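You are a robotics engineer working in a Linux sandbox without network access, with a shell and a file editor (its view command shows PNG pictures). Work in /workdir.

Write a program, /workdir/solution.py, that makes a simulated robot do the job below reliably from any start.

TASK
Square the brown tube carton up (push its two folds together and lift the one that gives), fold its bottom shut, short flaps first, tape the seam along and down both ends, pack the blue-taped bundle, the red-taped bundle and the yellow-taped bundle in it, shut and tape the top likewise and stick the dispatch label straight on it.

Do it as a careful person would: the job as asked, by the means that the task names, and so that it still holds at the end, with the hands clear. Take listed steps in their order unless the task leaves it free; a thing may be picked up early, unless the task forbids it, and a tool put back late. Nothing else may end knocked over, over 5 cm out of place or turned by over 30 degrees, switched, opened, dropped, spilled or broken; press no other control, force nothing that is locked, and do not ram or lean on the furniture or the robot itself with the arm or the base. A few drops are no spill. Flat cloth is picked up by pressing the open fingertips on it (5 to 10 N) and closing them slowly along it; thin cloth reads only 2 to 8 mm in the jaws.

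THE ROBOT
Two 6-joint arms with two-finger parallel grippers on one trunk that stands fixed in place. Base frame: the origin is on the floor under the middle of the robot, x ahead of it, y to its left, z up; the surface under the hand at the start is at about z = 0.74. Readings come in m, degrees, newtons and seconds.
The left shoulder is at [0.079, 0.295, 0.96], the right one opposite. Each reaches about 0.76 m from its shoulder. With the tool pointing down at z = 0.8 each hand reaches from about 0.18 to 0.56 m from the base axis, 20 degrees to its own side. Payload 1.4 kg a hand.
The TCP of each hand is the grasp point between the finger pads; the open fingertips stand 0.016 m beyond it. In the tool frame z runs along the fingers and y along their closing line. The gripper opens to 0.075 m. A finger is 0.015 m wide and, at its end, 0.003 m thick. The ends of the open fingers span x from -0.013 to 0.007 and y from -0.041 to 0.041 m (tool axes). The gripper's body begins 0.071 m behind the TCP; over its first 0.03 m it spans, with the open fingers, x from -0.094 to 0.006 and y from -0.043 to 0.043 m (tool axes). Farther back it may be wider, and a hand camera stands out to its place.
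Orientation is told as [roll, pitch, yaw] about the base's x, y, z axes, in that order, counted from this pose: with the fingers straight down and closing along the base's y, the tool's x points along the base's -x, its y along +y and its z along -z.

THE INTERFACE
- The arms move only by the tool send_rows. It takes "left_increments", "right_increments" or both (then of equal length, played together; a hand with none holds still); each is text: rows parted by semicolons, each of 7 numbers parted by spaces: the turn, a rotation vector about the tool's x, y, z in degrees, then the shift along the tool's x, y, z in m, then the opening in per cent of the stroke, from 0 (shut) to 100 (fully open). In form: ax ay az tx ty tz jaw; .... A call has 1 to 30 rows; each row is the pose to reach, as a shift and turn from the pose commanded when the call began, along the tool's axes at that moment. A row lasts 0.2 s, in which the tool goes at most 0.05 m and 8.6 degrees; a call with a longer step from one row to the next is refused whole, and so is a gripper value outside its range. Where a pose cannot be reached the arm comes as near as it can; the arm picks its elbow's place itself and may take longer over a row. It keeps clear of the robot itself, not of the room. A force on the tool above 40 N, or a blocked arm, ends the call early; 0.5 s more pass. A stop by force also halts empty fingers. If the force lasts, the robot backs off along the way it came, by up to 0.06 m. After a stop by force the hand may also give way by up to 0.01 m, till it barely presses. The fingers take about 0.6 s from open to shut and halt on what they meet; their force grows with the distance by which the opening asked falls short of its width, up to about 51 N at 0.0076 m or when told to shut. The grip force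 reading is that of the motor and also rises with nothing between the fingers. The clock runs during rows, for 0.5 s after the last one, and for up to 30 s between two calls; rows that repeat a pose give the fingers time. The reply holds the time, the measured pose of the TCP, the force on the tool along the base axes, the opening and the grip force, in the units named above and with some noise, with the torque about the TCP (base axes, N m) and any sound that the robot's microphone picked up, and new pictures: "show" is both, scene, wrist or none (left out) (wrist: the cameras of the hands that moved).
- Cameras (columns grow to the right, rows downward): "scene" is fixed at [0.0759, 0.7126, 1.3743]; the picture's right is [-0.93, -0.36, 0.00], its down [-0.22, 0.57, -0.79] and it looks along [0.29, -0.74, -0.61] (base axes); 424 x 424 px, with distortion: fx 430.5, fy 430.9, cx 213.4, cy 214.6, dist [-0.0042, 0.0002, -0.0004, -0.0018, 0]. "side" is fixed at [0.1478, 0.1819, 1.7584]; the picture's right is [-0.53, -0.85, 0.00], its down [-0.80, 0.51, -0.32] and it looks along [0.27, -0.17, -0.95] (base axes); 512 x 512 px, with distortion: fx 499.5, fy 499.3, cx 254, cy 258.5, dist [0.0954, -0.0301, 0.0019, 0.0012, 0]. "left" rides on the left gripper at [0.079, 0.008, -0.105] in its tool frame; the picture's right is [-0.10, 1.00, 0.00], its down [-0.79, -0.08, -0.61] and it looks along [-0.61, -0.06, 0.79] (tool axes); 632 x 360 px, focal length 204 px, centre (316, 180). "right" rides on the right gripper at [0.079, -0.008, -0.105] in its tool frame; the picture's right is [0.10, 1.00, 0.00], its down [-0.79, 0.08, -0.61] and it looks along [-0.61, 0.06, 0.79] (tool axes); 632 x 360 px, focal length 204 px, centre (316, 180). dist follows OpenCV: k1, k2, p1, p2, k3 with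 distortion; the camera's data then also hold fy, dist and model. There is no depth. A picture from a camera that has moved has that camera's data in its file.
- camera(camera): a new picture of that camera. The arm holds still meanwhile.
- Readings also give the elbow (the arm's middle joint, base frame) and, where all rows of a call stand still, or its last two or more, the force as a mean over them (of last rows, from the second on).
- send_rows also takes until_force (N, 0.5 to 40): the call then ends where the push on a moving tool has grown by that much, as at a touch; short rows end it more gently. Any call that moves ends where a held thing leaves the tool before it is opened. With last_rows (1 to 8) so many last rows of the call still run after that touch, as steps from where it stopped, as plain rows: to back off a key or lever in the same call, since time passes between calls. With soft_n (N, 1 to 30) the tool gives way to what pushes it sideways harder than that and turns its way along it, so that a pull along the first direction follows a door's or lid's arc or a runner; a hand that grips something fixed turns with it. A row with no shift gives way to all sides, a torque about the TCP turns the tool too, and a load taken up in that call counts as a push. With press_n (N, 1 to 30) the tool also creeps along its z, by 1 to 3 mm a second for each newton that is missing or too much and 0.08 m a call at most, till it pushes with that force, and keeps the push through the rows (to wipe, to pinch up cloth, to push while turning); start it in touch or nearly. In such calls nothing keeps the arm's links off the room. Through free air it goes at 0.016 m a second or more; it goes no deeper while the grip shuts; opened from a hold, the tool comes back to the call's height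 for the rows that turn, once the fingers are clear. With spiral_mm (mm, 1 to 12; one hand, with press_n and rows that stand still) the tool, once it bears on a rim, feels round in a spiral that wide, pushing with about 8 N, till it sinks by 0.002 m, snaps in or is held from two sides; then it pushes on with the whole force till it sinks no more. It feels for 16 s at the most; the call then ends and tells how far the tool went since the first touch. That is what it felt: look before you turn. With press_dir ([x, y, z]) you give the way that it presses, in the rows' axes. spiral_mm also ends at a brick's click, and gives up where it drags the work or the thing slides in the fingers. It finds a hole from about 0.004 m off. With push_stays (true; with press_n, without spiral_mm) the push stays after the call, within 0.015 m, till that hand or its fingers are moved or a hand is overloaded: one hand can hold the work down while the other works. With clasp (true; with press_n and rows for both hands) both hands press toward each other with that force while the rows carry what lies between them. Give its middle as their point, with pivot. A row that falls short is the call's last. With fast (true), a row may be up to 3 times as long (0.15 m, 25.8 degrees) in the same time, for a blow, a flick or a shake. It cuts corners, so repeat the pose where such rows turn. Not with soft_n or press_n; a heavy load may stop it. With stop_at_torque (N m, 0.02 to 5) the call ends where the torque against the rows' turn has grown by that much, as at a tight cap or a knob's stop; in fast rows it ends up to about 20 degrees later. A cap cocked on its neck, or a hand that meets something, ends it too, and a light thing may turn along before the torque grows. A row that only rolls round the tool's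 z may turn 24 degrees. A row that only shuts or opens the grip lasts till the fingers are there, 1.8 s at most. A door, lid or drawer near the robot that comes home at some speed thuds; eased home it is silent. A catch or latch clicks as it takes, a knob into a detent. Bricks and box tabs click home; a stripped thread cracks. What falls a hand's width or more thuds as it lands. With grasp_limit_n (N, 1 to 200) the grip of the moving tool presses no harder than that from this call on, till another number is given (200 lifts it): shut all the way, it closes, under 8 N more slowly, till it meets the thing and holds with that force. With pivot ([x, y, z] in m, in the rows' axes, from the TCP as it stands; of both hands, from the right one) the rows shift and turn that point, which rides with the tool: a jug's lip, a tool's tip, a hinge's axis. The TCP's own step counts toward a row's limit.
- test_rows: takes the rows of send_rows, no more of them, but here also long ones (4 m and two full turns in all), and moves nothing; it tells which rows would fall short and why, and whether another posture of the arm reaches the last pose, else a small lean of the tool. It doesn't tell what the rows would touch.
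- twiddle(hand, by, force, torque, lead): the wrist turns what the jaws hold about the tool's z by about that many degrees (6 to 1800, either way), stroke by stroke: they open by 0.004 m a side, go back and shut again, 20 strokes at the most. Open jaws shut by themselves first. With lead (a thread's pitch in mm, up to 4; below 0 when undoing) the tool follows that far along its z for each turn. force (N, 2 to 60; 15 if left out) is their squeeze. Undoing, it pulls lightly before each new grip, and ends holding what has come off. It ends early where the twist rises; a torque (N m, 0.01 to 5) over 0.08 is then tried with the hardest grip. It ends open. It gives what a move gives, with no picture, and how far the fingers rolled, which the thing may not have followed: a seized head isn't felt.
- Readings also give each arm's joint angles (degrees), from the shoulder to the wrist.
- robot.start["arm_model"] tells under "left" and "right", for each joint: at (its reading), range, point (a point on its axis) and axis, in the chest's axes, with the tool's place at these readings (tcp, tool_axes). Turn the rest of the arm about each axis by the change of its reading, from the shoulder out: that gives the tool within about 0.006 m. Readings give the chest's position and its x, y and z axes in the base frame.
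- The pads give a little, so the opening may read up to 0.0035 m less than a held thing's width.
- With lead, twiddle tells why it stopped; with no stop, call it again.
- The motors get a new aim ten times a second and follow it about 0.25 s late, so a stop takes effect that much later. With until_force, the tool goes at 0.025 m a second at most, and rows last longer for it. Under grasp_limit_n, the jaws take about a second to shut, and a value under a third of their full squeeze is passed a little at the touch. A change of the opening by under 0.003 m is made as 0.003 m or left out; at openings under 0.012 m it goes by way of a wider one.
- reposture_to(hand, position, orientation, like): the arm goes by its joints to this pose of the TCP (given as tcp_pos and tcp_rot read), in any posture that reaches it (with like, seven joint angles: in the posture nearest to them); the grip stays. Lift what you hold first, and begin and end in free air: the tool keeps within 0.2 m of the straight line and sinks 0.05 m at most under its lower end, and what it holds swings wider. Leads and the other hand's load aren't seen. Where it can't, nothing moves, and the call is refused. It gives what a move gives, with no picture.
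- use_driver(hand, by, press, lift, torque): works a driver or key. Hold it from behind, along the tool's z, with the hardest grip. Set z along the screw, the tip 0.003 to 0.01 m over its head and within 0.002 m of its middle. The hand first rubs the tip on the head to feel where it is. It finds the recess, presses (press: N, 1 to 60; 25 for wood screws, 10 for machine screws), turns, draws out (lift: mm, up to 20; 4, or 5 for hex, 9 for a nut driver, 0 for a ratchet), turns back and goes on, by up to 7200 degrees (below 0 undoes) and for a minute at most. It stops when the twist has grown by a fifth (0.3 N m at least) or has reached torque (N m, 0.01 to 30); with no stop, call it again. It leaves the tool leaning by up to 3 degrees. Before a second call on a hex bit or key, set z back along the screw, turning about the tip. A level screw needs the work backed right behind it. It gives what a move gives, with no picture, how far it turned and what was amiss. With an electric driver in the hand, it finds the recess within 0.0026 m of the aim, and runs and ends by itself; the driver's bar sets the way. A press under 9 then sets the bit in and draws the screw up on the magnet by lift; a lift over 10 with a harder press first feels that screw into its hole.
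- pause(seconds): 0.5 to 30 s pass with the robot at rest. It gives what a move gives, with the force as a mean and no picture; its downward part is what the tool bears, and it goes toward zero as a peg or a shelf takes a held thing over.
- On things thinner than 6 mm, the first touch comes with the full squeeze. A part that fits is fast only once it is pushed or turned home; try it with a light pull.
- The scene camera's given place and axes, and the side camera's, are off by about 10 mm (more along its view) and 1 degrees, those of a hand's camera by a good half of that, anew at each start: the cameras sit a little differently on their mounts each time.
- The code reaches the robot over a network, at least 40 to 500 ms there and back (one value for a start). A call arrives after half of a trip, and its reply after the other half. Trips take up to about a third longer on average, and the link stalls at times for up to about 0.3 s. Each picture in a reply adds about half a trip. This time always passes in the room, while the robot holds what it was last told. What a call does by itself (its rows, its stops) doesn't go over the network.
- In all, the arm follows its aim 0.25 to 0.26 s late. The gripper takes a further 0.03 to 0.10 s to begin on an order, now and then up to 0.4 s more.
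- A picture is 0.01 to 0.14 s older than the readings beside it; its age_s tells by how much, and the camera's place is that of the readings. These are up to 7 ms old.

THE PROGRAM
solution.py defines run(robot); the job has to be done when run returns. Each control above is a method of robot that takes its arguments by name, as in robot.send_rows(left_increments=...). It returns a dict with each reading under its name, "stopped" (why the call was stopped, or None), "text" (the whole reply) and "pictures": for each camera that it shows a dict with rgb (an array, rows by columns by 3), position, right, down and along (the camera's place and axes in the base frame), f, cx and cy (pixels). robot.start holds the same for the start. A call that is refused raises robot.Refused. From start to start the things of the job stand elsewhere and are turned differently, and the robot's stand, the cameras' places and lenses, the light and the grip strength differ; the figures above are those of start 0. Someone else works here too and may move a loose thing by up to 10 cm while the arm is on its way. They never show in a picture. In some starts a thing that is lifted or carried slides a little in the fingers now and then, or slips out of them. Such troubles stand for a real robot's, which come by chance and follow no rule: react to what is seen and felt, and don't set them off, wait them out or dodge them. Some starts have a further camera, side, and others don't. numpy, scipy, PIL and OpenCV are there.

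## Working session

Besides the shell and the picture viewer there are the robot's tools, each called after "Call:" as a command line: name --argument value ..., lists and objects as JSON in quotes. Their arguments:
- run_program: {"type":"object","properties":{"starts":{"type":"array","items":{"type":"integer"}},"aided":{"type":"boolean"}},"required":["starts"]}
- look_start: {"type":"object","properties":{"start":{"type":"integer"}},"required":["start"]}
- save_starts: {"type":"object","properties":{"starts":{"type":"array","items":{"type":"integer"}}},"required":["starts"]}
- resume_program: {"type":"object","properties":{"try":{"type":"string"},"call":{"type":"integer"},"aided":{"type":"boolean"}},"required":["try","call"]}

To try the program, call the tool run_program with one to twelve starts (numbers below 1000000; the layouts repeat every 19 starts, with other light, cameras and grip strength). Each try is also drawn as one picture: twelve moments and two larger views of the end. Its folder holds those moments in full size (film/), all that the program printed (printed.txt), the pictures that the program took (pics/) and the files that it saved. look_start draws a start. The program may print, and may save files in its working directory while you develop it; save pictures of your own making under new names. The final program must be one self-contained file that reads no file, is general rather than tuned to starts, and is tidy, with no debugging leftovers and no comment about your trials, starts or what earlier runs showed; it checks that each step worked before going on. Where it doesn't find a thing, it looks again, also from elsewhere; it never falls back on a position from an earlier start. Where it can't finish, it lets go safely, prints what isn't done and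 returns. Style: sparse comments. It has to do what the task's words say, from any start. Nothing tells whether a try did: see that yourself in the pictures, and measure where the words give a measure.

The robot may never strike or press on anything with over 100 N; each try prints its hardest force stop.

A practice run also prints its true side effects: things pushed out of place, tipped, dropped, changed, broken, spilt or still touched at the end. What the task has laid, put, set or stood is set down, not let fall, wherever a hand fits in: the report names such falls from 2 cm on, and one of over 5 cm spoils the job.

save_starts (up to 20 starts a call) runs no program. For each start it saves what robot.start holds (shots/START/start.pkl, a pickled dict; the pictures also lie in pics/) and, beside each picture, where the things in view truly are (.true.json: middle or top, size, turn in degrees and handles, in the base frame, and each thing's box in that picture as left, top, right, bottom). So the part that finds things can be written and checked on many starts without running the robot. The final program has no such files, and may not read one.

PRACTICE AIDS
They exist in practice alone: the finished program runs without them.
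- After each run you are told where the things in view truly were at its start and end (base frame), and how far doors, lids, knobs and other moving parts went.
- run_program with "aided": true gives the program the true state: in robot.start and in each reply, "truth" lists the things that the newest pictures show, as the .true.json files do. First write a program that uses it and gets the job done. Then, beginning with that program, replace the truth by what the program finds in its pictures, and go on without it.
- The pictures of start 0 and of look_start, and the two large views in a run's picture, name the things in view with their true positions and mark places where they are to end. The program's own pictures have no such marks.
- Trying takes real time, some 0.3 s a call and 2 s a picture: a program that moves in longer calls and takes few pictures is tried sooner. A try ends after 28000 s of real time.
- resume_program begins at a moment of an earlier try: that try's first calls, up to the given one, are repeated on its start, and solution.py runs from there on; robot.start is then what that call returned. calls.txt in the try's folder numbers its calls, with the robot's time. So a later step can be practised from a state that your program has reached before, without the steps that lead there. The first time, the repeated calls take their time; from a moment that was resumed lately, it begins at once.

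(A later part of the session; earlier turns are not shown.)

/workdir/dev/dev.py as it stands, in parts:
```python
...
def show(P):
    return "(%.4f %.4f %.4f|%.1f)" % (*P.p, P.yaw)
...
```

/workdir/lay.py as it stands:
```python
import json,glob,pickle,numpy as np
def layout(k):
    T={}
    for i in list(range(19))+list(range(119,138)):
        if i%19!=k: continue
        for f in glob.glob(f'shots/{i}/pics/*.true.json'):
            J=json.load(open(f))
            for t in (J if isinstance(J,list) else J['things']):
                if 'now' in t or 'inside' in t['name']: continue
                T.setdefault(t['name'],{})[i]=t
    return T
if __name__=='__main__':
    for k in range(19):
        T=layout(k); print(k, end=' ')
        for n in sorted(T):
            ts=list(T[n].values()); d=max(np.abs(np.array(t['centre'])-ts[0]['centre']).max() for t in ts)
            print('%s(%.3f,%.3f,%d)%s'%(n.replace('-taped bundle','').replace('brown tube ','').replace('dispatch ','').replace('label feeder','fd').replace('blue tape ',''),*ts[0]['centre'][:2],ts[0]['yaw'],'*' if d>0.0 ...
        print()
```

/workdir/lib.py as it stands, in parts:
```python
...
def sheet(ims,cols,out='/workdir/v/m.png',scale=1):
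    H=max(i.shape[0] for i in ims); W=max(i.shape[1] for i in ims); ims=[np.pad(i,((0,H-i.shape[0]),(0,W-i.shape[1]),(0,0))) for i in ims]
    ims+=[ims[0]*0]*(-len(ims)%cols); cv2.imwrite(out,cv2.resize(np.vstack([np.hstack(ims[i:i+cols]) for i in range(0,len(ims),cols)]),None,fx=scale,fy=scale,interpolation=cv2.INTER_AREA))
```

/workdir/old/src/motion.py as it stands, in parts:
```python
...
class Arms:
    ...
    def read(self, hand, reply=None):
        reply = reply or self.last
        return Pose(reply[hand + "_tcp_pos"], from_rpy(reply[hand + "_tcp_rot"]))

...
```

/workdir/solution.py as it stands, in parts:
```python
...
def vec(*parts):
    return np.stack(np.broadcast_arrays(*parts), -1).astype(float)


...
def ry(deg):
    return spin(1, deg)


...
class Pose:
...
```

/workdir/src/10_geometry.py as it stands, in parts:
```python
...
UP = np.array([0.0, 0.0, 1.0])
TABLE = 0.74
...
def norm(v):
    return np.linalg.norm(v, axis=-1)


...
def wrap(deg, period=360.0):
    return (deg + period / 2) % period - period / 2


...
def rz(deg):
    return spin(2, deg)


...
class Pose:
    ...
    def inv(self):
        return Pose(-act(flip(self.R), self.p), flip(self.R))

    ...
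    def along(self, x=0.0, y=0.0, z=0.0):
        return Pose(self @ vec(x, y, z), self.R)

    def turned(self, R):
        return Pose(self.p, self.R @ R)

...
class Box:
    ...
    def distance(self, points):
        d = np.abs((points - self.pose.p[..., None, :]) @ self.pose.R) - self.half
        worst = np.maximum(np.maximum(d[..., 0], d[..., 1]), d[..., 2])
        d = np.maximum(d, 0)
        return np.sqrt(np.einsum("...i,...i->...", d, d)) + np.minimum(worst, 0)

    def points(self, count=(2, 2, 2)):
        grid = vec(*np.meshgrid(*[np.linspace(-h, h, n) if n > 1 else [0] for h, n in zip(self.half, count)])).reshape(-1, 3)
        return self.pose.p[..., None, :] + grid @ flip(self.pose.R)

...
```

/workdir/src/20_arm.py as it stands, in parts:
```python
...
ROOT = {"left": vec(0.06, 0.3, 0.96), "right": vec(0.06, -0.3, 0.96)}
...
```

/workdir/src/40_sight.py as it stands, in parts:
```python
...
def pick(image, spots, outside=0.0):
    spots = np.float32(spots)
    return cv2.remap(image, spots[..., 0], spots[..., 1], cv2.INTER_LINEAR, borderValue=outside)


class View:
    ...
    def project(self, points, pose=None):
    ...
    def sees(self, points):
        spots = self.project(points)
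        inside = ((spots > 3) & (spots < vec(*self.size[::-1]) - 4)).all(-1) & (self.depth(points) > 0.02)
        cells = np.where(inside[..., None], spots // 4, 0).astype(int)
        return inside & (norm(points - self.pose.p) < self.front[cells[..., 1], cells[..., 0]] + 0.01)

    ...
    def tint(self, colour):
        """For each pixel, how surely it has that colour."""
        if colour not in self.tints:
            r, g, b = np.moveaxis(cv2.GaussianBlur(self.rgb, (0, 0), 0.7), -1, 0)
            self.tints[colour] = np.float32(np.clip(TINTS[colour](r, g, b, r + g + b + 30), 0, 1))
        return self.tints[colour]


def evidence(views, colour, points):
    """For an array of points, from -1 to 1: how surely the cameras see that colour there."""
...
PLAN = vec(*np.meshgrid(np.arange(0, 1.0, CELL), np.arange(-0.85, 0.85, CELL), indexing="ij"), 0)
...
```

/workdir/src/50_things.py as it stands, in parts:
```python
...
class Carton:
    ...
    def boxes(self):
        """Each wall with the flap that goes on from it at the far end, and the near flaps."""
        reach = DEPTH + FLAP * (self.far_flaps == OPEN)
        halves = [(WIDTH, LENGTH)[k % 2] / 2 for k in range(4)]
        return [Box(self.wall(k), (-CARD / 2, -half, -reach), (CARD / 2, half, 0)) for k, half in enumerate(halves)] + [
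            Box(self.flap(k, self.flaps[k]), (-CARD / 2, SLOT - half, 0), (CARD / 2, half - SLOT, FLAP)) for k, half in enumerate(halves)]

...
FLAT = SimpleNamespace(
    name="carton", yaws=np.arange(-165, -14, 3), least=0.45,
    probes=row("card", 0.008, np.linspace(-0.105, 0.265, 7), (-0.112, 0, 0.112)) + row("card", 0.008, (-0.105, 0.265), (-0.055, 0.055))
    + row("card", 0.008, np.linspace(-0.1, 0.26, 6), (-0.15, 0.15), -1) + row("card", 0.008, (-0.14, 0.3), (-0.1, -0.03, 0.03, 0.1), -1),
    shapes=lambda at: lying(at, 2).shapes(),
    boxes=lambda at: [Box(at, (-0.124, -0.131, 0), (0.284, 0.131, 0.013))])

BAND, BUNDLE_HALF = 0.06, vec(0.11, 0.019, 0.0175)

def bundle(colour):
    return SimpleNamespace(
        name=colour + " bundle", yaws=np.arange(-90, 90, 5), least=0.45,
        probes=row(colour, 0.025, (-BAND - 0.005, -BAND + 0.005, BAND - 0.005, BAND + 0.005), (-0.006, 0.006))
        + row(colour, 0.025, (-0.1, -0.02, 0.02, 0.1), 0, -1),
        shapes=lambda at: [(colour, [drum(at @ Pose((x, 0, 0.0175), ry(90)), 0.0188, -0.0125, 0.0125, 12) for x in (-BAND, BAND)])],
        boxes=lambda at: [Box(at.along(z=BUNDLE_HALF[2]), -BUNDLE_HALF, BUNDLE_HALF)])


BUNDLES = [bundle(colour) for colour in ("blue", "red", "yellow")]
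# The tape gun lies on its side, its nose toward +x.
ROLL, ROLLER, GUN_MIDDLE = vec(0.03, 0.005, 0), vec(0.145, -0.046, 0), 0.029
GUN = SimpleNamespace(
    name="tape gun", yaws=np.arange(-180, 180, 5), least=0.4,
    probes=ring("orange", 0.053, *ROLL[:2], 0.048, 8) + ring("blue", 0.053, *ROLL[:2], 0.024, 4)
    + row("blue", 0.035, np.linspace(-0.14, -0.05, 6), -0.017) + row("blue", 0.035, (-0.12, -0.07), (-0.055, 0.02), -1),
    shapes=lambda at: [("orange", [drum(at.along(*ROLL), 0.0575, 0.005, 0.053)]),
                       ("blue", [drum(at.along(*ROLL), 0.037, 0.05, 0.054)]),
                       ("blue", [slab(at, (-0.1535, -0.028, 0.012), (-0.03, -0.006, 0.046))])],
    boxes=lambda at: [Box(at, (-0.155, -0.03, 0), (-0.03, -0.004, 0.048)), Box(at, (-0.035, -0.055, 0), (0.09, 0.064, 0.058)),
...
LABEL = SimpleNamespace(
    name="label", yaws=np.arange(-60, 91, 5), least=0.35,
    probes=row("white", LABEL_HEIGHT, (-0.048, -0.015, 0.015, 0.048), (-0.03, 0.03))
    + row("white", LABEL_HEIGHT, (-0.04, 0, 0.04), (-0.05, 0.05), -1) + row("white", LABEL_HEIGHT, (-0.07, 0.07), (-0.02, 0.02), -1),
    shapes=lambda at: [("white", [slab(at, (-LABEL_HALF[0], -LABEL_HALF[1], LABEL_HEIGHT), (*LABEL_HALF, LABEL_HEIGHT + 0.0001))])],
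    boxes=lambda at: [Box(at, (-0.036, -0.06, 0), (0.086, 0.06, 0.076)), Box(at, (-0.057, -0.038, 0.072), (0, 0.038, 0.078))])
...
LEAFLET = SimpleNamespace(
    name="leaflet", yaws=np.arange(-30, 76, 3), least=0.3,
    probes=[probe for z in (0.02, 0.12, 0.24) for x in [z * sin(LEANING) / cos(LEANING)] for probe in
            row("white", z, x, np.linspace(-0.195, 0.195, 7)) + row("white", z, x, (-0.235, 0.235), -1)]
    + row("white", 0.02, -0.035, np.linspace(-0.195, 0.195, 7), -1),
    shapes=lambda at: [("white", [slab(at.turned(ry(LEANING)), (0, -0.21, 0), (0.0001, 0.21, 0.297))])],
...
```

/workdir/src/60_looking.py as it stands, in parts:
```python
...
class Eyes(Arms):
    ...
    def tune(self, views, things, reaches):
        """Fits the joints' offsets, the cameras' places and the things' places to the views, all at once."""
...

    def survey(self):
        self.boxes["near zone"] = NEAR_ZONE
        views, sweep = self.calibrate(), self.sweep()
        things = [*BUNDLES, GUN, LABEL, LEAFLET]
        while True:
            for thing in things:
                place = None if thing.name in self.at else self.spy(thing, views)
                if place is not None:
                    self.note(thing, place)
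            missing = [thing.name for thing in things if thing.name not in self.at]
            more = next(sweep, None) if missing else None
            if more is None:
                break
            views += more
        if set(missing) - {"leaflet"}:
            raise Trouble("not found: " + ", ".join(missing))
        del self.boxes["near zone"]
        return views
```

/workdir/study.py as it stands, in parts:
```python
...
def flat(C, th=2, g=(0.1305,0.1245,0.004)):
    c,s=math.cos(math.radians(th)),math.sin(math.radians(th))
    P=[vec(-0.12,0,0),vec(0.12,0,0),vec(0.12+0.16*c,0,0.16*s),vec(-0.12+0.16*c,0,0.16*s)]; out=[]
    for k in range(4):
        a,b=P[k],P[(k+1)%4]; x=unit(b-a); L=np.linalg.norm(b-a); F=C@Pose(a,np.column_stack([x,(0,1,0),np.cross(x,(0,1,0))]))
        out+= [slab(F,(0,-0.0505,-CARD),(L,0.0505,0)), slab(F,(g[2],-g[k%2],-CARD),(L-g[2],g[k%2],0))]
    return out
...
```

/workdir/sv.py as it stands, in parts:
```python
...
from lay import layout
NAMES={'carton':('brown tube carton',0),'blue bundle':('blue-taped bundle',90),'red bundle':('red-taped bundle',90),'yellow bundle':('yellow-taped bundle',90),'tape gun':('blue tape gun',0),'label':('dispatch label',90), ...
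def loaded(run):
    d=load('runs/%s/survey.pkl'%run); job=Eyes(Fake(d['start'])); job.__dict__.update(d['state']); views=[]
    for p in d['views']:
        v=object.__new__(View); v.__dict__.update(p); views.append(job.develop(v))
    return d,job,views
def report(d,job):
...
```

View /workdir/v/m.png

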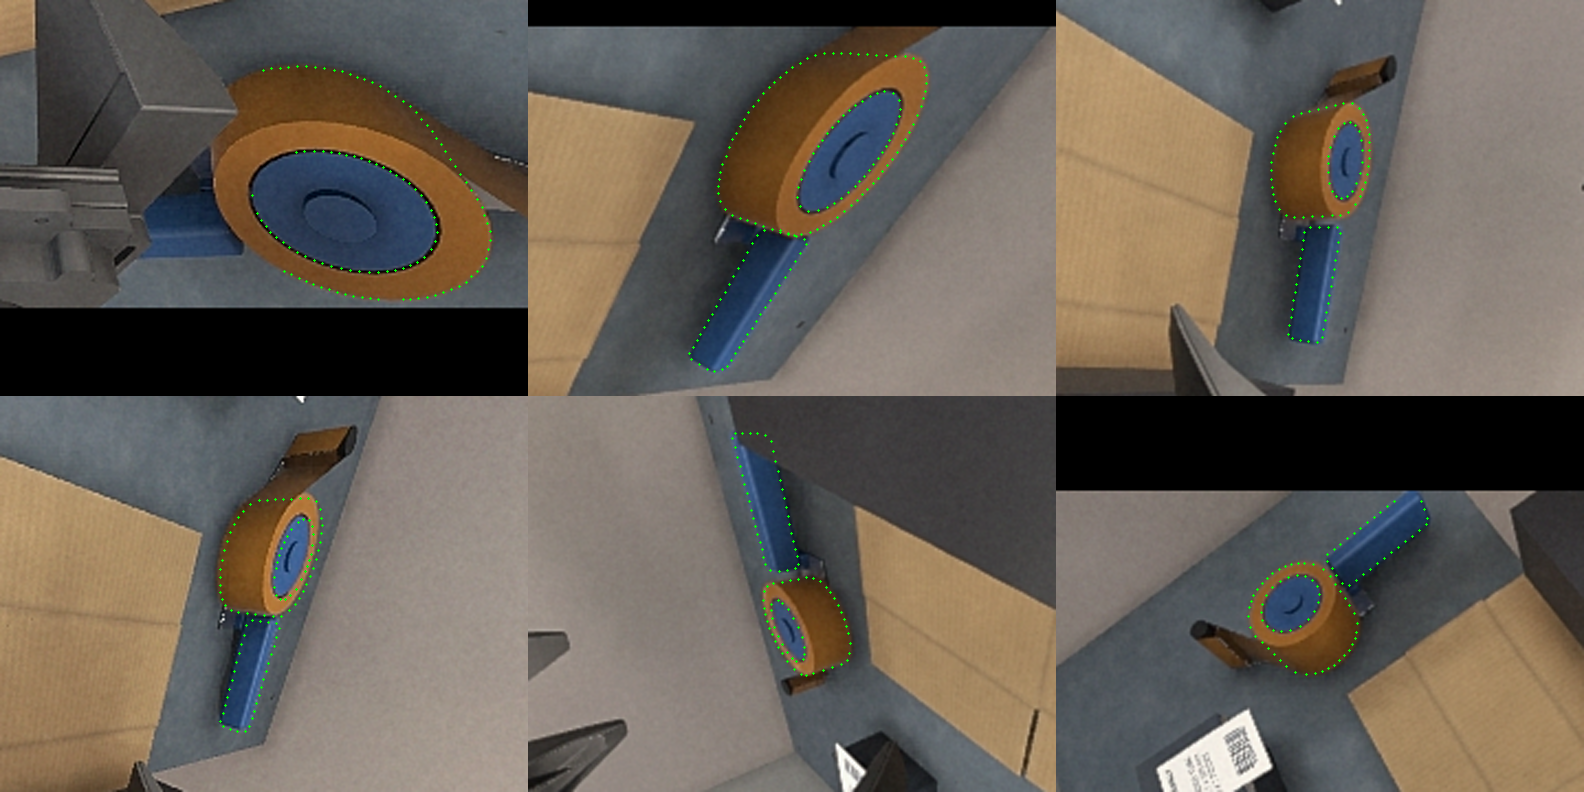

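```bash
cd /workdir && python3 - <<'E'
s=open('src/50_things.py').read()
s=s.replace("BAND, BUNDLE_HALF = 0.06,","BAND, BUNDLE_HALF = 0.062,").replace("Pose((x, 0, 0.0175), ry(90)), 0.0188, -0.0125, 0.0125, 12)","Pose((x, 0, 0.017), ry(90)), 0.019, -0.012, 0.012, 12)")
s=s.replace("vec(0.03, 0.005, 0), vec(0.145","vec(0.034, 0.01, 0), vec(0.145").replace('*ROLL[:2], 0.048, 8)','*ROLL[:2], 0.045, 8)')
s=s.replace("0.0575, 0.005, 0.053)","0.053, 0.004, 0.052)").replace("0.037, 0.05, 0.054)","0.036, 0.051, 0.052)").replace("(-0.1535, -0.028, 0.012), (-0.03, -0.006, 0.046)","(-0.1535, -0.027, 0.014), (-0.028, -0.007, 0.044)")
open('src/50_things.py','w').write(s)
E
cat exp/e8.py exp/sq.py | cut -c1-230; sed -n '/^def run/,$p' runs/040_start5/solution.py | cut -c1-230; ls exp
```

```text
def shift_bundle(A, c, yaw, to):
    R = aim(wrap(yaw+90,180))
    g = Pose((c[0],c[1],0.763), R); A.swing(left=g.moved(0,0,0.10)); A.grip(left=75)
    A.move(left=g, speed=0.1); A.grip(left=0, options=dict(grasp_limit_n=20)); 
    A.move(left=g.moved(0,0,0.08), speed=0.1); st(A,'lifted',['left'])
    p = Pose((*to,0.763), aim(0)); A.move(left=[p.moved(0,0,0.08),p], speed=0.12); A.grip(left=75); A.move(left=p.moved(0,0,0.1))

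def run(robot):
    robot = Spy(robot); A = Arms(robot)
    shift_bundle(A,(0.426,0.141),-94,(0.37,0.38)); shift_bundle(A,(0.435,0.068),86,(0.37,0.31))
    RL = ry(-8)@aim(-140)
    L = at_tip((0.318,-0.095,0.74), RL)
    RR = tool_axes((0,1,-0.75),(-1,0,0))
    side = 1 if RR[2,1] < 0 else -1
    R0 = fing((0.355,-0.39,0.738), RR, side, 0.075)
    A.swing(left=L.moved(0,0,0.12), right=R0.moved(0,0,0.05)); A.grip(left=0,right=100, options=dict(grasp_limit_n=200))
    A.move(left=L.moved(0,0,0.015), right=R0.moved(0,0,0.02), speed=0.1)
    A.move(left=pushing('left',L,(0,0,-2.5)), right=R0, speed=0.03); st(A,'down')
    z = A.read('left').p[2]
    g = Pose((L.p[0],L.p[1],z+0.0058), RL)
    for dx in (0,0.008,0.015,0.022):
        A.exact('left', g.moved(dx,0,0), tolerance=vec(0.004,0.004,0.0012))
    g = Pose(A.read('left').p, RL).moved(0,0,-0.003)
    A.move(left=pushing('left',g,(0.3,0,-3)), speed=0.04); print('height over table', A.read('left').p[2]-z)
    A.move(left=pushing('left',g,(0.5,0,-12)), speed=0.04); st(A,'press',['left']); tr(A, ('left',))
    x = 0.355 + max(0, A.read('left').p[0]-0.337)
    B = vec(x,-0.21,0.743)
    F = TIP+vec(0,side*0.0375,0)
    def arc(a, r=0.15, n=5, l=2):
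        c, s = math.cos(math.radians(a)), math.sin(math.radians(a))
        return pushing('right', fing(B + vec(0,-r*c, r*s-0.003), RR, side, 0.075), (0,n*c+l*s,l*c-n*s), F)
    A.move(right=arc(0,l=-1), speed=0.03); st(A,'under',['right'])
    A.move(right=[arc(a) for a in (2,4,6,10,15,20,24)], speed=0.03); st(A,'24',['right']); tr(A, ('right','scene'))
    A.move(right=arc(25,r=0.125,n=3), speed=0.03); st(A,'deeper',['right']); tr(A, ('right','scene'))
    g = Pose(A.read('left').p, RL)
    A.move(left=[g, g.moved(-0.02,0,0.01)], speed=0.05); st(A,'unpinned'); tr(A, ('right','scene'))
    RL = tool_axes((0,-1,-1),(-1,0,0))
    L = at_tip((x,0.06,0.741), RL); chk('left',L)
    A.move(left=[g.moved(-0.03,0.12,0.02), L.moved(0,0.02,0.04), L], speed=0.1); st(A,'at A'); tr(A, ('right','scene'))

def run(robot):
    robot = Spy(robot); A = Arms(robot); restore(A)
    r = A.read('right')
    A.move(right=[r.moved(0,-0.03,-0.03), r.moved(0,-0.07,-0.04), r.moved(0,-0.07,0.03)], left=A.read('left').moved(0,0.02,0.03), speed=0.06); A.grip(right=0)
    T = tr(A, ('right','scene')); c = T['brown tube carton']; C = Pose(c['centre'], rz(c['yaw']))
    RR = tool_axes((0,0.27,-1),(-1,0,0)); RL = tool_axes((0,-0.6,-1),(-1,0,0))
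    B = C@vec(0.12,0,0.001); Apt = C@vec(-0.123,0,0.000); u = C.R[:,0]
    def both(a, f, out=0):
        c, s = math.cos(math.radians(a)), math.sin(math.radians(a))
        p = B + u*(0.16*c+0.004+out) + UP*(0.16*s-0.010); d = unit(Apt-p)
        return pushing('left', at_tip(Apt-u*out,RL), -f*d*vec(1,1,0)+vec(0,0,-1.5)*(f>0)), pushing('right', at_tip(p, RR), f*d+vec(0,0,0.5))
    L,R = both(5,0,0.012); chk('left',L); chk('right',R)
    A.move(left=[L.moved(0,0,0.03),L], right=[R.moved(0,0,0.06),R], speed=0.08); st(A,'down')
    for aa,f in (((5,),3),((5,),8),((5,),12),((10,15),12),((20,25,30),8),((35,40,45),6),((50,60,70),4),((80,90),3)):
        P = [both(a,f) for a in aa]; chk('right',P[-1][1])
        A.move(left=[p[0] for p in P], right=[p[1] for p in P], speed=0.04); st(A,str(aa[-1])+' %d'%f); tr(A, ('right',))
def run(robot):
    robot = Spy(robot); A = Arms(robot); restore(A)
    r = A.read('right'); A.move(right=r.moved(0,-0.08,0.04), speed=0.1)
    T = tr(A, ('left','scene')); c = T['brown tube carton']; C = Pose(c['centre'], rz(c['yaw']))
    ax = -C.R[:,0]; centre = C@vec(0,0,0.082)
    moves, g = clasp_plan(centre, ax, 0.1236, 90, 0.05, vec(0.40,centre[1],0.8705))
    s = dict(left=1,right=-1)
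    A.swing(**{h: g[h].moved(ax*s[h]*0.05+UP*0.05) for h in HANDS}); A.grip(left=65,right=65)
    A.move(speed=0.1, **{h: g[h].moved(ax*s[h]*0.015) for h in HANDS}); 
    def both(M, f, up=0): return {h: pushing(h, M@g[h], -ax*s[h]*f+UP*up) for h in HANDS}
    A.move(speed=0.04, **both(moves[0],6)); st(A,'clasp'); tr(A,('left',))
    def rep(tag): st(A,tag,['right']); tr(A,('right',))
    rep('clasp')
    A.move(speed=0.04, **both(Pose((-0.03,0.005,0)),6)); rep('back')
    A.move(speed=0.04, right=both(Pose((-0.03,0.005,0.025)),6)['right']); rep('right up')
    A.move(speed=0.04, **both(Pose((-0.03,0.005,0)),14)); rep('14')
    A.move(speed=0.04, right=both(Pose((-0.03,0.005,0.025)),14)['right']); rep('right up')
    A.move(speed=0.04, **both(Pose((-0.03,0.005,0)),0)); A.grip(left=0,right=0)
    A.move(speed=0.04, **both(Pose((-0.03,0.005,0)),6)); 
    A.move(speed=0.04, **both(Pose((-0.03,0.005,0.03)),6)); rep('shut up')
cal.py
e1.py
e2.py
e3.py
e4.py
e5.py
e6.py
e7.py
e8.py
e9.py
f1.py
f2.py
f3.py
f4.py
flaps.py
g1.py
g2.py
g3.py
r.py
sq.py
stand.py
t1.py
t2.py
turn.py
up.py
up2.py
up3.py
up4.py
up5.py
x.py
```

```bash
cd /workdir && p(){ echo "### $1"; sed -n '/^def run/,$p' runs/$1_start5/solution.py | cut -c1-230; }; p 036; p 037; p 044; p 048
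```

```text
### 036
def run(robot):
    robot = Spy(robot); A = Arms(robot); restore(A)
    C = Pose((0.472,-0.082,0.742), rz(-92)); u = C.R[:,0]
    RL = tool_axes((0,-1,-0.68),(-1,0,0)); Apt = C@vec(-0.123,0,0.002)
    def at(a, f, down=0, out=0):
        c, s = math.cos(math.radians(a)), math.sin(math.radians(a))
        RR = tool_axes((0.15,np.interp(a,(90,115),(0.27,-0.15)),-1),(-1,0,0))
        p = C@vec(0.12,0,0.001) + (u*c+UP*s)*0.146 + (u*s-UP*c)*(0.006+out)
        chk('right', at_tip(p,RR))
        return pushing('right', at_tip(p, RR), -f*u-UP*down)
    A.move(left=pushing('left', at_tip(Apt,RL), 1.5*u), speed=0.04); st(A,'lean'); tr(A, ('left',))
    A.move(right=[at(a,1.5,d) for a,d in ((95,0),(100,0.3),(105,0.7),(110,1),(115,1.5))], speed=0.04); st(A,'115'); tr(A, ('left',))
    A.move(right=at(117,0.5,3), speed=0.04); st(A,'down'); tr(A, ('left',))
    l = A.read('left'); A.move(left=[l.moved(0,0.1,0.005), l.moved(0,0.22,0.12)], speed=0.1); st(A,'alone',['right']); tr(A, ('left',))
    for top in (135,150,165):
        A.move(right=[at(a,0.3,3) for a in np.arange(120,top+1,5)], speed=0.06); st(A,str(top),['right']); T = tr(A, ('left',))
        c = T['brown tube carton']; C = Pose(c['centre'], rz(c['yaw']))
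        A.move(right=[at(a,0.3,1) for a in np.arange(top,109,-5)]+[at(a,0) for a in np.arange(105,59,-10)], speed=0.06); T = tr(A, ('left',), 'rest')
        c = T['brown tube carton']; C = Pose(c['centre'], rz(c['yaw']))
        A.move(right=[at(a,0.7,1) for a in np.arange(70,120,5)], speed=0.05); tr(A, ('left',), 'again')
### 037
def run(robot):
    robot = Spy(robot); A = Arms(robot); restore(A)
    r = A.read('right'); A.move(right=r.moved(0,-0.08,0.04), speed=0.1)
    T = tr(A, ('left','scene')); c = T['brown tube carton']; C = Pose(c['centre'], rz(c['yaw']))
    ax = -C.R[:,0]; centre = C@vec(0,0,0.082)
    moves, g = clasp_plan(centre, ax, 0.1236, 90, 0.05, vec(0.40,centre[1],0.8705))
    s = dict(left=1,right=-1)
    A.swing(**{h: g[h].moved(ax*s[h]*0.05+UP*0.05) for h in HANDS}); A.grip(left=65,right=65)
    A.move(speed=0.1, **{h: g[h].moved(ax*s[h]*0.015) for h in HANDS}); st(A,'near'); tr(A,('left',))
    def both(M, f, up=0): return {h: pushing(h, M@g[h], -ax*s[h]*f+UP*up) for h in HANDS}
    A.move(speed=0.04, **both(moves[0],6)); st(A,'clasp'); tr(A,('left',))
    for part in (moves[1:4], moves[4:7], moves[7:]):
        P = [both(M,6,0.5) for M in part]
        A.move(speed=0.06, spin=20, **{h:[p[h] for p in P] for h in HANDS}); st(A,'turn'); tr(A,('left','scene'))
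    A.move(speed=0.04, **{h: (moves[-1]@g[h]).moved(ax*s[h]*0.03) for h in HANDS}); st(A,'free'); tr(A,('left','scene'))
### 044
def run(robot):
    robot = Spy(robot); A = Arms(robot); restore(A)
    r = A.read('right'); A.move(right=r.moved(0,-0.08,0.04), speed=0.1)
    T = tr(A, ('left','scene'))
    c = T['brown tube carton']; th = T['brown tube carton left wall']['now']
    K = Pose(c['centre'], rz(c['yaw'])) @ Pose((0.16*math.cos(math.radians(th)),0,0.0018+0.16*math.sin(math.radians(th))-0.08))
    head, bend = 33, 20
    f = vec(-math.sin(math.radians(head)), math.cos(math.radians(head)), 0)
    G = at_tip((0.035,-0.1305+0.035,0.0818), tool_axes(f, np.cross(f,UP)))
    hinge = vec(0,-0.0505,0.0818)
    def carried(t, tilt, lift):
        R = rz(c['yaw'] + (-178-c['yaw'])*t) @ rx(-tilt)
        p = K.p + t*(vec(0.40,-0.02,0)-K.p); p[2] = 0.74 + lift - (CORN@R.T)[:,2].min()
        return Pose(p,R)
    first = K@G.turned(rx(-bend), hinge)
    path = [carried(t, 20+60*t, 0.04)@G for t in np.linspace(0,1,7)]
    chk('right', first, *path)
    pre = first.moved(0,0,-0.012)@Pose((0,0,-0.05)); chk('right',pre)
    A.swing(right=pre.moved(0,-0.03,0.06)); A.grip(right=70); A.move(right=pre, speed=0.1); A.move(right=first.moved(0,0,-0.012), speed=0.05)
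    A.move(right=first, jaw=dict(right=0), hold=3); st(A,'shut',['right']); tr(A,('right',))
    for part in (path[:1],path[1:4],path[4:]):
        A.move(right=[pushing('right',P,(0,0,1)) for P in part], speed=0.08, spin=25); st(A,'turn',['right']); tr(A,('right','scene'))
    E = carried(1,90,0); pivot = E@vec(0,0.131,-0.082)
    arc = [E.turned(turn(E.R[:,0], 90-a), pivot) @ G.turned(rx(a-80), hinge) for a in (70,80,90)]; chk('right',*arc)
    A.move(right=arc[0], speed=0.05); st(A,'touch',['right']); tr(A,('right','scene'))
    A.move(right=arc[1:], speed=0.05); st(A,'down',['right']); tr(A,('right','scene'))
    A.grip(right=60); A.move(right=arc[-1]@Pose((0,0,-0.07)), speed=0.06); T=tr(A,('right','scene','side')); print(T['brown tube carton'])
### 048
def run(robot):
    robot = Spy(robot); A = Arms(robot); restore(A)
    S = frame(tr(A,('scene','side'))); print(S)
    def at(end, a, f=0, up=0, lean=72):
        s, c = math.sin(math.radians(a)), math.cos(math.radians(a))
        p = S@vec(end*(0.122-0.074*s), 0, 0.074*c+up)
        h = 'left' if end<0 else 'right'
        R = aim(end*88, lean); P = vec(0.007,0,-0.012)
        g = Pose(p-R@P, R); chk(h,g)
        return pushing(h, g, f*R[:,0], P)
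    def face(end, a, f=0, r=0.05, lean=72):
        s, c = math.sin(math.radians(a)), math.cos(math.radians(a))
        p = S@vec(end*(0.122-r*s+0.004*c), 0, r*c+0.004*s)
        h = 'left' if end<0 else 'right'
        g = at_tip(p, aim(end*88, lean)); chk(h,g)
        return pushing(h, g, f*(S.R@vec(-end*c,0,-s)))
    A.move(right=A.cmd['right'].moved(0,-0.15,0.03), left=A.cmd['left'].moved(0,0,0.08))
    A.swing(left=at(-1,0,up=0.09).moved(0,0.15,0.03)); A.move(left=[at(-1,0,up=0.09),at(-1,0,up=0.01)], speed=0.1); st(A,'at',['left']); tr(A,('left','side'))
    for a,f in ((0,3),(10,5),(20,6),(35,7),(50,7),(65,7),(80,7)):
        A.move(left=at(-1,a,f), speed=0.04); st(A,str(a),['left']); tr(A,('side',))
    A.move(left=[at(-1,a) for a in (60,40,20)]+[at(-1,10,up=0.02)], speed=0.08); tr(A,('side',))
```

```bash
cd /workdir && p(){ echo "### $1"; sed -n '/^def run/,$p' runs/$1_start5/solution.py | cut -c1-230; }; p 061; p 062; cat exp/flaps.py | cut -c1-200; grep -n "def tool_axes" -A6 old/src/*.py | cut -c1-200;  grep -n "def fing" -A4 old/src/*.py | cut -c1-200
```

```text
### 061
def run(robot):
    robot = Spy(robot); A = Arms(robot); restore(A)
    A.grip(left=40,right=0)
    S = toward(frame(tr(A,('scene','side'))), vec(0,1,0)); u = S.R[:,0]
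    body, fl = boxes_of(S,[55,0,40,0]); n = flap(S,3,0).R[:,0]
    def hold(a, lean, f=0, out=0, r=0.058):
        F = flap(S,2,a); R = aim(heading(u), lean); g = Pose(F@vec(0.002+out,0,r)-n*0.015-R@LENS, R); chk('right',g)
        return pushing('right', g, -f*F.R[:,0], LENS)
    best = max((min(solve('left',flap(S,3,a)@flap(S,3,0).inv()@at_tip(flap(S,3,0)@vec(0,0,0.058)+u*0.088+UP*up, aim(heading(-u),l)))[1] for a,up in ((0,0.045),(0,0),(40,0),(75,0))),l) for l in range(60,86,3)); print(best)
    G = flap(S,3,0).inv()@at_tip(flap(S,3,0)@vec(0,0,0.058)+u*0.088, aim(heading(-u),best[1]))
    A.go('right', hold(40,72,out=0.035), body+fl)
    A.go('left', (flap(S,3,0)@G).moved(0,0,0.045), body+fl); A.move(left=flap(S,3,0)@G, speed=0.06); A.grip(left=0); st(A,'pinch'); tr(A,('side',))
    for ws in (((40,72,0),(55,75,3),(70,78,4),(85,78,4)),((90,62,4),),((95,46,5),),((100,40,5),)):
        A.move(right=[hold(*w) for w in ws], speed=0.05, spin=20); st(A,str(ws[-1]),['right']); T=tr(A,('side',))
    if min(T['brown tube carton %s bottom flap'%s]['now'] for s in ('left','right'))<85: return
    for aa in ((0,10,20),(30,40)):
        A.move(left=[pushing('left',flap(S,3,a)@G,(0,0,-7)) for a in aa], speed=0.05, spin=20); st(A,str(aa),['left']); tr(A,('side',))
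    A.move(right=[hold(90,46).moved(0,0,0.03).moved(-n*0.015),hold(90,46).moved(-u*0.05-n*0.03+UP*0.1)], speed=0.1); tr(A,('side',))
    for aa in ((50,60),(70,80)):
        A.move(left=[pushing('left',flap(S,3,a)@G,(0,0,-7)) for a in aa], speed=0.05, spin=20); st(A,str(aa),['left']); tr(A,('side',))
### 062
def run(robot):
    robot = Spy(robot); A = Arms(robot); restore(A)
    S = toward(frame(tr(A,('scene','side'))), vec(0,1,0)); u = S.R[:,0]
    G = flap(S,3,0).inv()@at_tip(flap(S,3,0)@vec(0,0,0.058)+u*0.088, aim(heading(-u),72))
    body, fl = boxes_of(S,[90,0,90,80])
    A.go('right', Pose((0.36,-0.42,1.0),aim(0,10)), body+fl)
    E = Pose((0.45,-0.05,S.p[2]), rz(150))
    A.move(left=[pushing('left',flap(S,3,a)@G,(0,0,-f)) for a,f in ((65,5),(50,3))], speed=0.06); tr(A,('side',))
    A.move(left=[pushing('left',flap(S.blend(E,t),3,50)@G,(0,0,-2.5)) for t in np.linspace(0,1,7)], speed=0.06, spin=20); st(A,'yawed',['left'])
    A.move(left=[pushing('left',flap(E,3,a)@G,(0,0,-7)) for a in (50,65,80)], speed=0.06)
    S = toward(frame(tr(A,('scene','side'))), vec(-1,0,0)); print(S); u = S.R[:,0]; body, fl = boxes_of(S,[90,0,90,80])
    def face(h, k, a, f=0, r=0.066, out=0, along=0, yaw=0):
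        F = flap(S,k,a); n = flap(S,k,0).R[:,0]; g = at_tip(F@vec(0.006+out,0,r)+u*along, aim(heading(-n)+yaw, 55)); chk(h,g)
        return pushing(h, g, -f*F.R[:,0])
    A.go('right', face('right',1,0,out=0.03), body+fl)
    for aa,f in (((0,10,20),5),((35,50),6),((70,90),7),((90,),10)):
        A.move(right=[face('right',1,a,f) for a in aa], speed=0.05); st(A,str(aa[-1])); T=tr(A,('side',))
    A.move(left=[pushing('left',flap(S,3,a)@G,(0,0,-f)) for a,f in ((60,4),(42,0))], speed=0.06); A.grip(left=30); A.move(left=flap(S,3,42)@G@Pose((0,0,-0.06)), speed=0.08); tr(A,('side',))
    A.grip(left=0); body, fl = boxes_of(S,[90,90,90,38])
    A.go('left', face('left',3,38,out=0.03,along=0.06,yaw=30), body+fl)
    for aa,f in (((38,50),4),((70,90),7),((90,),10)):
        A.move(left=[face('left',3,a,f,along=0.06,yaw=30) for a in aa], speed=0.05); st(A,str(aa[-1])); T=tr(A,('side',))
    A.move(left=[face('left',3,a,along=0.06,yaw=30) for a in (80,60,40,20)], right=[face('right',1,a) for a in (80,60,40,20)], speed=0.08); tr(A,('side','scene'))
HALF = {0: 0.1218, 1: 0.0818}; FLAP = {0: 0.074, 1: 0.08}
def frame(T):
    c = T['brown tube carton']; w = [t['now'] if 'back' not in n else 180-t['now'] for n,t in T.items() if n.endswith('wall') and 'now' in t]; th = math.radians(w[0])
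    C = Pose(c['centre'], rz(c['yaw']))
    return Pose(C@vec(0.08*math.cos(th),0,0) + rz(c['yaw'])@vec(0,0.0018+0.08*math.sin(th),0.0505), rz(c['yaw']+180))
def flap(S, k, a):
    """k quarter turns from S.x; axes: x = outer normal, y = along hinge, z = along flap"""
    return S @ Pose(R=rz(90*k)) @ Pose((HALF[k%2],0,0), ry(-a))
def boxes_of(S, angles):
    h = S.p[2]-TABLE
    body = [Box(flap(S,k,0)@Pose((0,0,-h/2)), (0.002,HALF[1-k%2],h/2)) for k in range(4)]
    return body, [Box(flap(S,k,a)@Pose((0,0,FLAP[k%2]/2)), (0.002,HALF[1-k%2]-0.004,FLAP[k%2]/2)) for k,a in enumerate(angles)]
def side(S, d):
    return int(round(wrap(heading(d)-heading(S.R[:,0]))/90))%4
HOME = {'left': Pose((0.30,0.33,1.0),aim(0,10)), 'right': Pose((0.30,-0.33,1.0),aim(0,10))}
def yaw_to(A, S, centre, turn_by, ang):
    kk = side(S, vec(1,0,0)); k = side(S, vec(0,-1,0)); n = flap(S,k,0).R[:,0]
    body, fl = boxes_of(S,ang)
    P = at_tip(flap(S,kk,0)@vec(0,0,0.055)+n*0.04, aim(heading(-n),30))
    E = Pose((*centre,S.p[2]), rz(turn_by)@S.R); G = S.inv()@P
    A.go('left',HOME['left'],body+fl); A.grip(right=50); A.go('right',P.moved(0,0,0.045),body+fl); A.move(right=P, speed=0.08); A.grip(right=0)
    A.move(right=[pushing('right',(S.blend(E,t)@G).moved(0,0,0.02),(0,0,1)) for t in np.linspace(0,1,7)]+[E@G], speed=0.08, spin=25)
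    A.grip(right=50); A.move(right=(E@G).moved(0,0,0.05), speed=0.08)
EDGE = vec(0.007,0,-0.012); LENS = vec(0.085,0,-0.103)
def toward(S, d): return S@Pose(R=rz(90*side(S,d)))
def ramp(A, w, S, ang):
    body, fl = boxes_of(S,ang); R = aim(heading(S.R[:,0])-3,72)
    def at(a, f=0, up=0):
        return pushing(w, Pose(flap(S,0,a)@vec(0,0,0.074)+UP*up-R@EDGE, R), f*R[:,0], EDGE)
    A.go(w, at(0,up=0.04), body+fl); A.move(**{w:at(0,up=0.01)}, speed=0.1)
    A.move(**{w:[at(a,f) for a,f in ((0,3),(10,5),(20,6),(35,7),(50,7),(65,7),(80,7))]}, speed=0.05)
    A.move(**{w:[at(a) for a in (65,45,25)]+[at(10,up=0.03)]}, speed=0.1)
ROLLER = vec(0.145,-0.046,0)
def gun_at(S, x, z, h):
    """S.x = travel direction; roller centre at (x,0,z) in S"""
    R = S.R @ ry(-h) @ np.array([[-1,0,0],[0,0,1.0],[0,1,0]])
    return Pose(S@vec(x,0,z) - R@ROLLER, R)
def rgrip(lean): return Pose((-0.060,-0.017,-0.006), aim(180,lean))
GUNB = np.array([(-0.14,-0.017,0,0.022),(-0.10,-0.017,0,0.022),(0.025,0.005,0,0.062),(0.10,-0.025,0,0.032),(0.14,-0.043,0,0.029)])
def heldballs(H, B): return np.c_[H@B[:,:3], B[:,3]]
def everything(A, cams):
    seen = {}
    for c in cams: seen.update(truth(A.robot.camera(camera=c)))
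    for n,t in seen.items():
        if not any(k in n for k in ("flap","wall","leaflet","bundle","label","inside")): print('   E', {k:v for k,v in t.items() if k not in ('box','size','foot_top_z','handles')})
    print('   ', ' '.join('%s=%.0f'%(n[18:],t['now']) for n,t in seen.items() if 'now' in t and 'bottom' in n))
EYE = {h: Pose((0.079,s*0.008,-0.105), np.column_stack([unit((-0.10*s,1,0)),unit((-0.79,-0.08*s,-0.61)),unit((-0.61,-0.06*s,0.79))])) for h,s in (('left',1),('right',-1))}
def view(A, hand, target, froms, obs):
    """best pose with the camera at one of froms looking at target"""
    R, grid = aims(range(-150,151,15), range(-40,91,10), range(-60,61,30)); best=(-99,None)
    for p in froms:
        d = unit(vec(*target)-p); dc = np.einsum('nij,i->nj', R@EYE[hand].R, d)
        ok = (dc[:,2]>0.75)&(dc[:,1]<0.0)&(dc[:,1]>-0.5)
        P = Pose(p-R[ok]@EYE[hand].p, R[ok]); e = A.room(hand,[FLOOR,*obs]).ease(P); e = np.minimum(e,30)+10*dc[ok,2]
        if len(e) and e.max()>best[0]: best=(e.max(),P[e.argmax()])
    return best[1]
old/src/base.py:97:def tool_axes(fingers, camera_side):
old/src/base.py-98-    """Orientation with the fingers along one direction and the hand camera toward another."""
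old/src/base.py-99-    z = unit(fingers)
old/src/base.py-100-    x = unit(camera_side - z * np.dot(camera_side, z))
old/src/base.py-101-    return np.column_stack([x, np.cross(z, x), z])
old/src/base.py-102-
old/src/base.py-103-
old/src/dev.py:58:def fing(p, R, side, w):
old/src/dev.py-59-    """pose that puts the tip of the finger on tool-y side 'side' (+1/-1) at p, with opening w"""
old/src/dev.py-60-    return Pose(vec(*p) - R@(TIP+vec(0,side*w/2,0)), R)
old/src/dev.py-61-def servo(A, h, goal, n=2, speed=0.05):
old/src/dev.py-62-    for i in range(n):
```

```bash
cd /workdir && cat > t0.py <<'E'
from sv import *
ims=[]
for run in ('092_start9','092_start3'):
    d,job,views=loaded(run); P=PLAN+UP*TABLE
    C=np.array([np.where(v.sees(P)[...,None],pick(v.rgb,v.project(P)),np.nan) for v in views])
    import warnings; warnings.simplefilter('ignore')
    med=np.nanmedian(C,0); ims.append(np.uint8(np.clip(np.nan_to_num(med)*1.3,0,255))[::-1,::-1,::-1])
    s=C.sum(-1)+30; ch=np.stack([(C[...,0]-C[...,2])/s,(2*C[...,1]-C[...,0]-C[...,2])/s],-1)
    m=np.nanmedian(ch,0); ims.append(np.uint8(np.clip(np.nan_to_num(np.dstack([128+m[...,0]*900,128+m[...,1]*900,0*m[...,0]+128])),0,255))[::-1,::-1,::-1])
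    sd=np.nanmedian(norm(ch-m),0); ims.append(np.uint8(np.clip(np.nan_to_num(np.dstack([sd*9000]*3)),0,255))[::-1,::-1,::-1])
sheet([cv2.resize(i.copy(),None,fx=1.6,fy=1.6) for i in ims],3)
E
python3 t0.py
```

```text
(no output)
```

View /workdir/v/m.png

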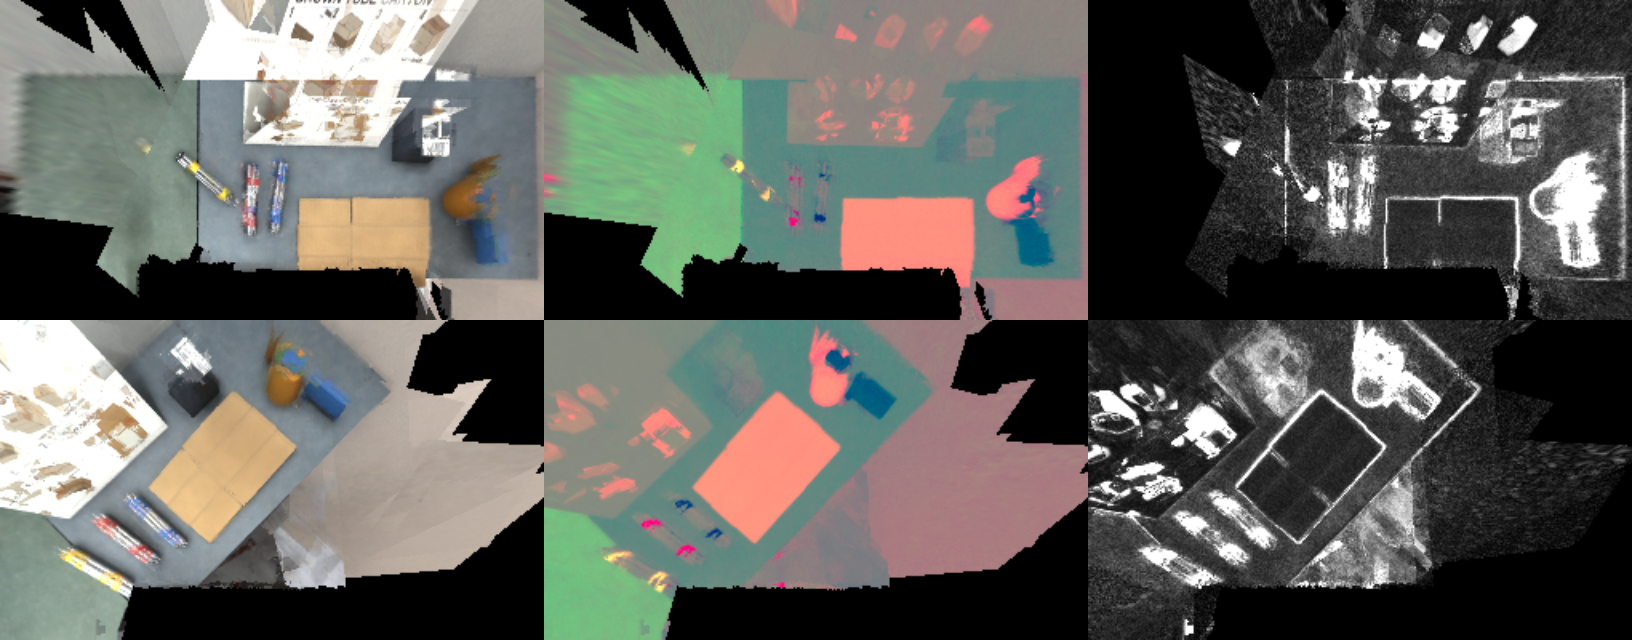

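```bash
cd /workdir && python3 - <<'E'
s=open('src/40_sight.py').read()
s=s.replace("TINTS[colour](r, g, b, r + g + b + 30)","TINTS.get(colour, colour)(r, g, b, r + g + b + 30)")
open('src/40_sight.py','w').write(s)
s=open('src/60_looking.py').read()
s=s.replace('''    def survey(self):''','''    def map_table(self, views):
        """The table reaches as far as the colour round the carton does. Walls may stand along its remote sides."""
        hue = lambda r, g, b, s: vec(r - b, 2 * g - r - b) / s[..., None]
        cells = PLAN + UP * TABLE
        away = self.boxes["carton"][0].distance(cells.reshape(-1, 3)).reshape(PLAN.shape[:2])
        near = cells[(away > 0.015) & (away < 0.05)][None]
        colours = np.vstack([pick(v.rgb, v.project(near))[v.sees(near)] for v in views])
        usual = np.median(hue(*colours.T, colours.sum(1) + 30), 0)
        alike = evidence(views, lambda *rgbs: (0.045 - norm(hue(*rgbs) - usual)) / 0.015, cells) > 0.3
        parts = cv2.connectedComponents(cv2.morphologyEx(np.uint8(alike | (away < 0.02)), cv2.MORPH_OPEN, np.ones((4, 4))))[1]
        top = cells[parts == parts.flat[away.argmin()]]
        yaws = np.arange(-45, 45, 0.5) + wrap(self.at["carton"].yaw + 90)
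        bounds = np.array([np.percentile(top @ rz(yaw), (0.1, 99.9), axis=0) for yaw in yaws])
        best = np.prod(np.diff(bounds, axis=1)[:, 0, :2], 1).argmin()
        self.table = Box(Pose(R=rz(yaws[best])), bounds[best, 0] - UP, bounds[best, 1] + UP)
        self.boxes["walls"] = []
        for k in range(4):
            side = self.table.pose.turned(rz(90 * k)).along(self.table.half[k % 2])
            if max((side.inv() @ root)[0] for root in ROOT.values()) < -0.25:
                self.boxes["walls"].append(Box(side, (-0.02, -2, -1), (1, 2, 1)))

    def survey(self):''')
s=s.replace('''        del self.boxes["near zone"]
''','''        self.tune(views, [FLAT] + [thing for thing in things if thing.name in self.at], (5, 3))
        self.map_table(views)
        del self.boxes["near zone"]
''')
open('src/60_looking.py','w').write(s)
E
cat > t0.py <<'E'
from sv import *
for run in ('092_start9','092_start3'):
    d,job,views=loaded(run); t=time.time(); job.tune(views,[FLAT,*BUNDLES,GUN,LABEL,LEAFLET],(5,3)); print(report(d,job)); job.map_table(views); T=job.table
    print(show(T.pose),T.half,job.at['tape gun'].inv()@T.points((2,2,1)),[show(b.pose) for b in job.boxes['walls']],time.time()-t)
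    print(T.pose.inv()@job.at['tape gun'].p, T.pose.inv()@job.at['leaflet'].p)
E
python3 t0.py; sed -n 1,18p lay.py | cut -c1-250
```

```text
cart(-7 -4|-1.1) blue(-4 -6|-0.4) red (-3 -6|-1.1) yell(-0 -6|-0.9) tape(-11 -6|-2.0) labe(-12 -8|-1.1) leaf(3 -12|-1.1)
(0.4309 -0.3040 0.7400|0.9) [0.332 0.531 1.   ] [[-0.238 -0.224  0.   ]
 [ 0.427 -0.248  0.   ]
 [-0.199  0.836  0.   ]
 [ 0.465  0.812  0.   ]] ['(1.2532 -0.2910 0.7400|0.9)', '(0.4470 -1.3244 0.7400|-89.1)'] 2.031277656555176
[-0.103 -0.298  0.   ] [0.127 0.17  0.   ]
cart(-8 2|-0.1) blue(-8 3|0.3) red (-8 2|0.6) yell(-10 3|1.4) tape (0.7668 -0.0682 0.7400|50.0) labe(-9 3|-0.1) leaf(-6 3|-0.1)
(0.6643 0.2480 0.7400|46.4) [0.361 0.521 1.   ] [[-0.216 -0.215  0.   ]
 [ 0.503 -0.261  0.   ]
 [-0.15   0.824  0.   ]
 [ 0.569  0.778  0.   ]] ['(1.2510 0.8638 0.7400|46.4)', '(1.3959 -0.4490 0.7400|-43.6)'] 2.150533437728882
[-0.158 -0.292  0.   ] [0.069 0.258 0.   ]
import json,glob,pickle,numpy as np
def layout(k):
    T={}
    for i in list(range(19))+list(range(119,138)):
        if i%19!=k: continue
        for f in glob.glob(f'shots/{i}/pics/*.true.json'):
            J=json.load(open(f))
            for t in (J if isinstance(J,list) else J['things']):
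                if 'now' in t or 'inside' in t['name']: continue
                T.setdefault(t['name'],{})[i]=t
    return T
if __name__=='__main__':
    for k in range(19):
        T=layout(k); print(k, end=' ')
        for n in sorted(T):
            ts=list(T[n].values()); d=max(np.abs(np.array(t['centre'])-ts[0]['centre']).max() for t in ts)
            print('%s(%.3f,%.3f,%d)%s'%(n.replace('-taped bundle','').replace('brown tube ','').replace('dispatch ','').replace('label feeder','fd').replace('blue tape ',''),*ts[0]['centre'][:2],ts[0]['yaw'],'*' if d>0.002 else ''), end=' ')
        print()
```

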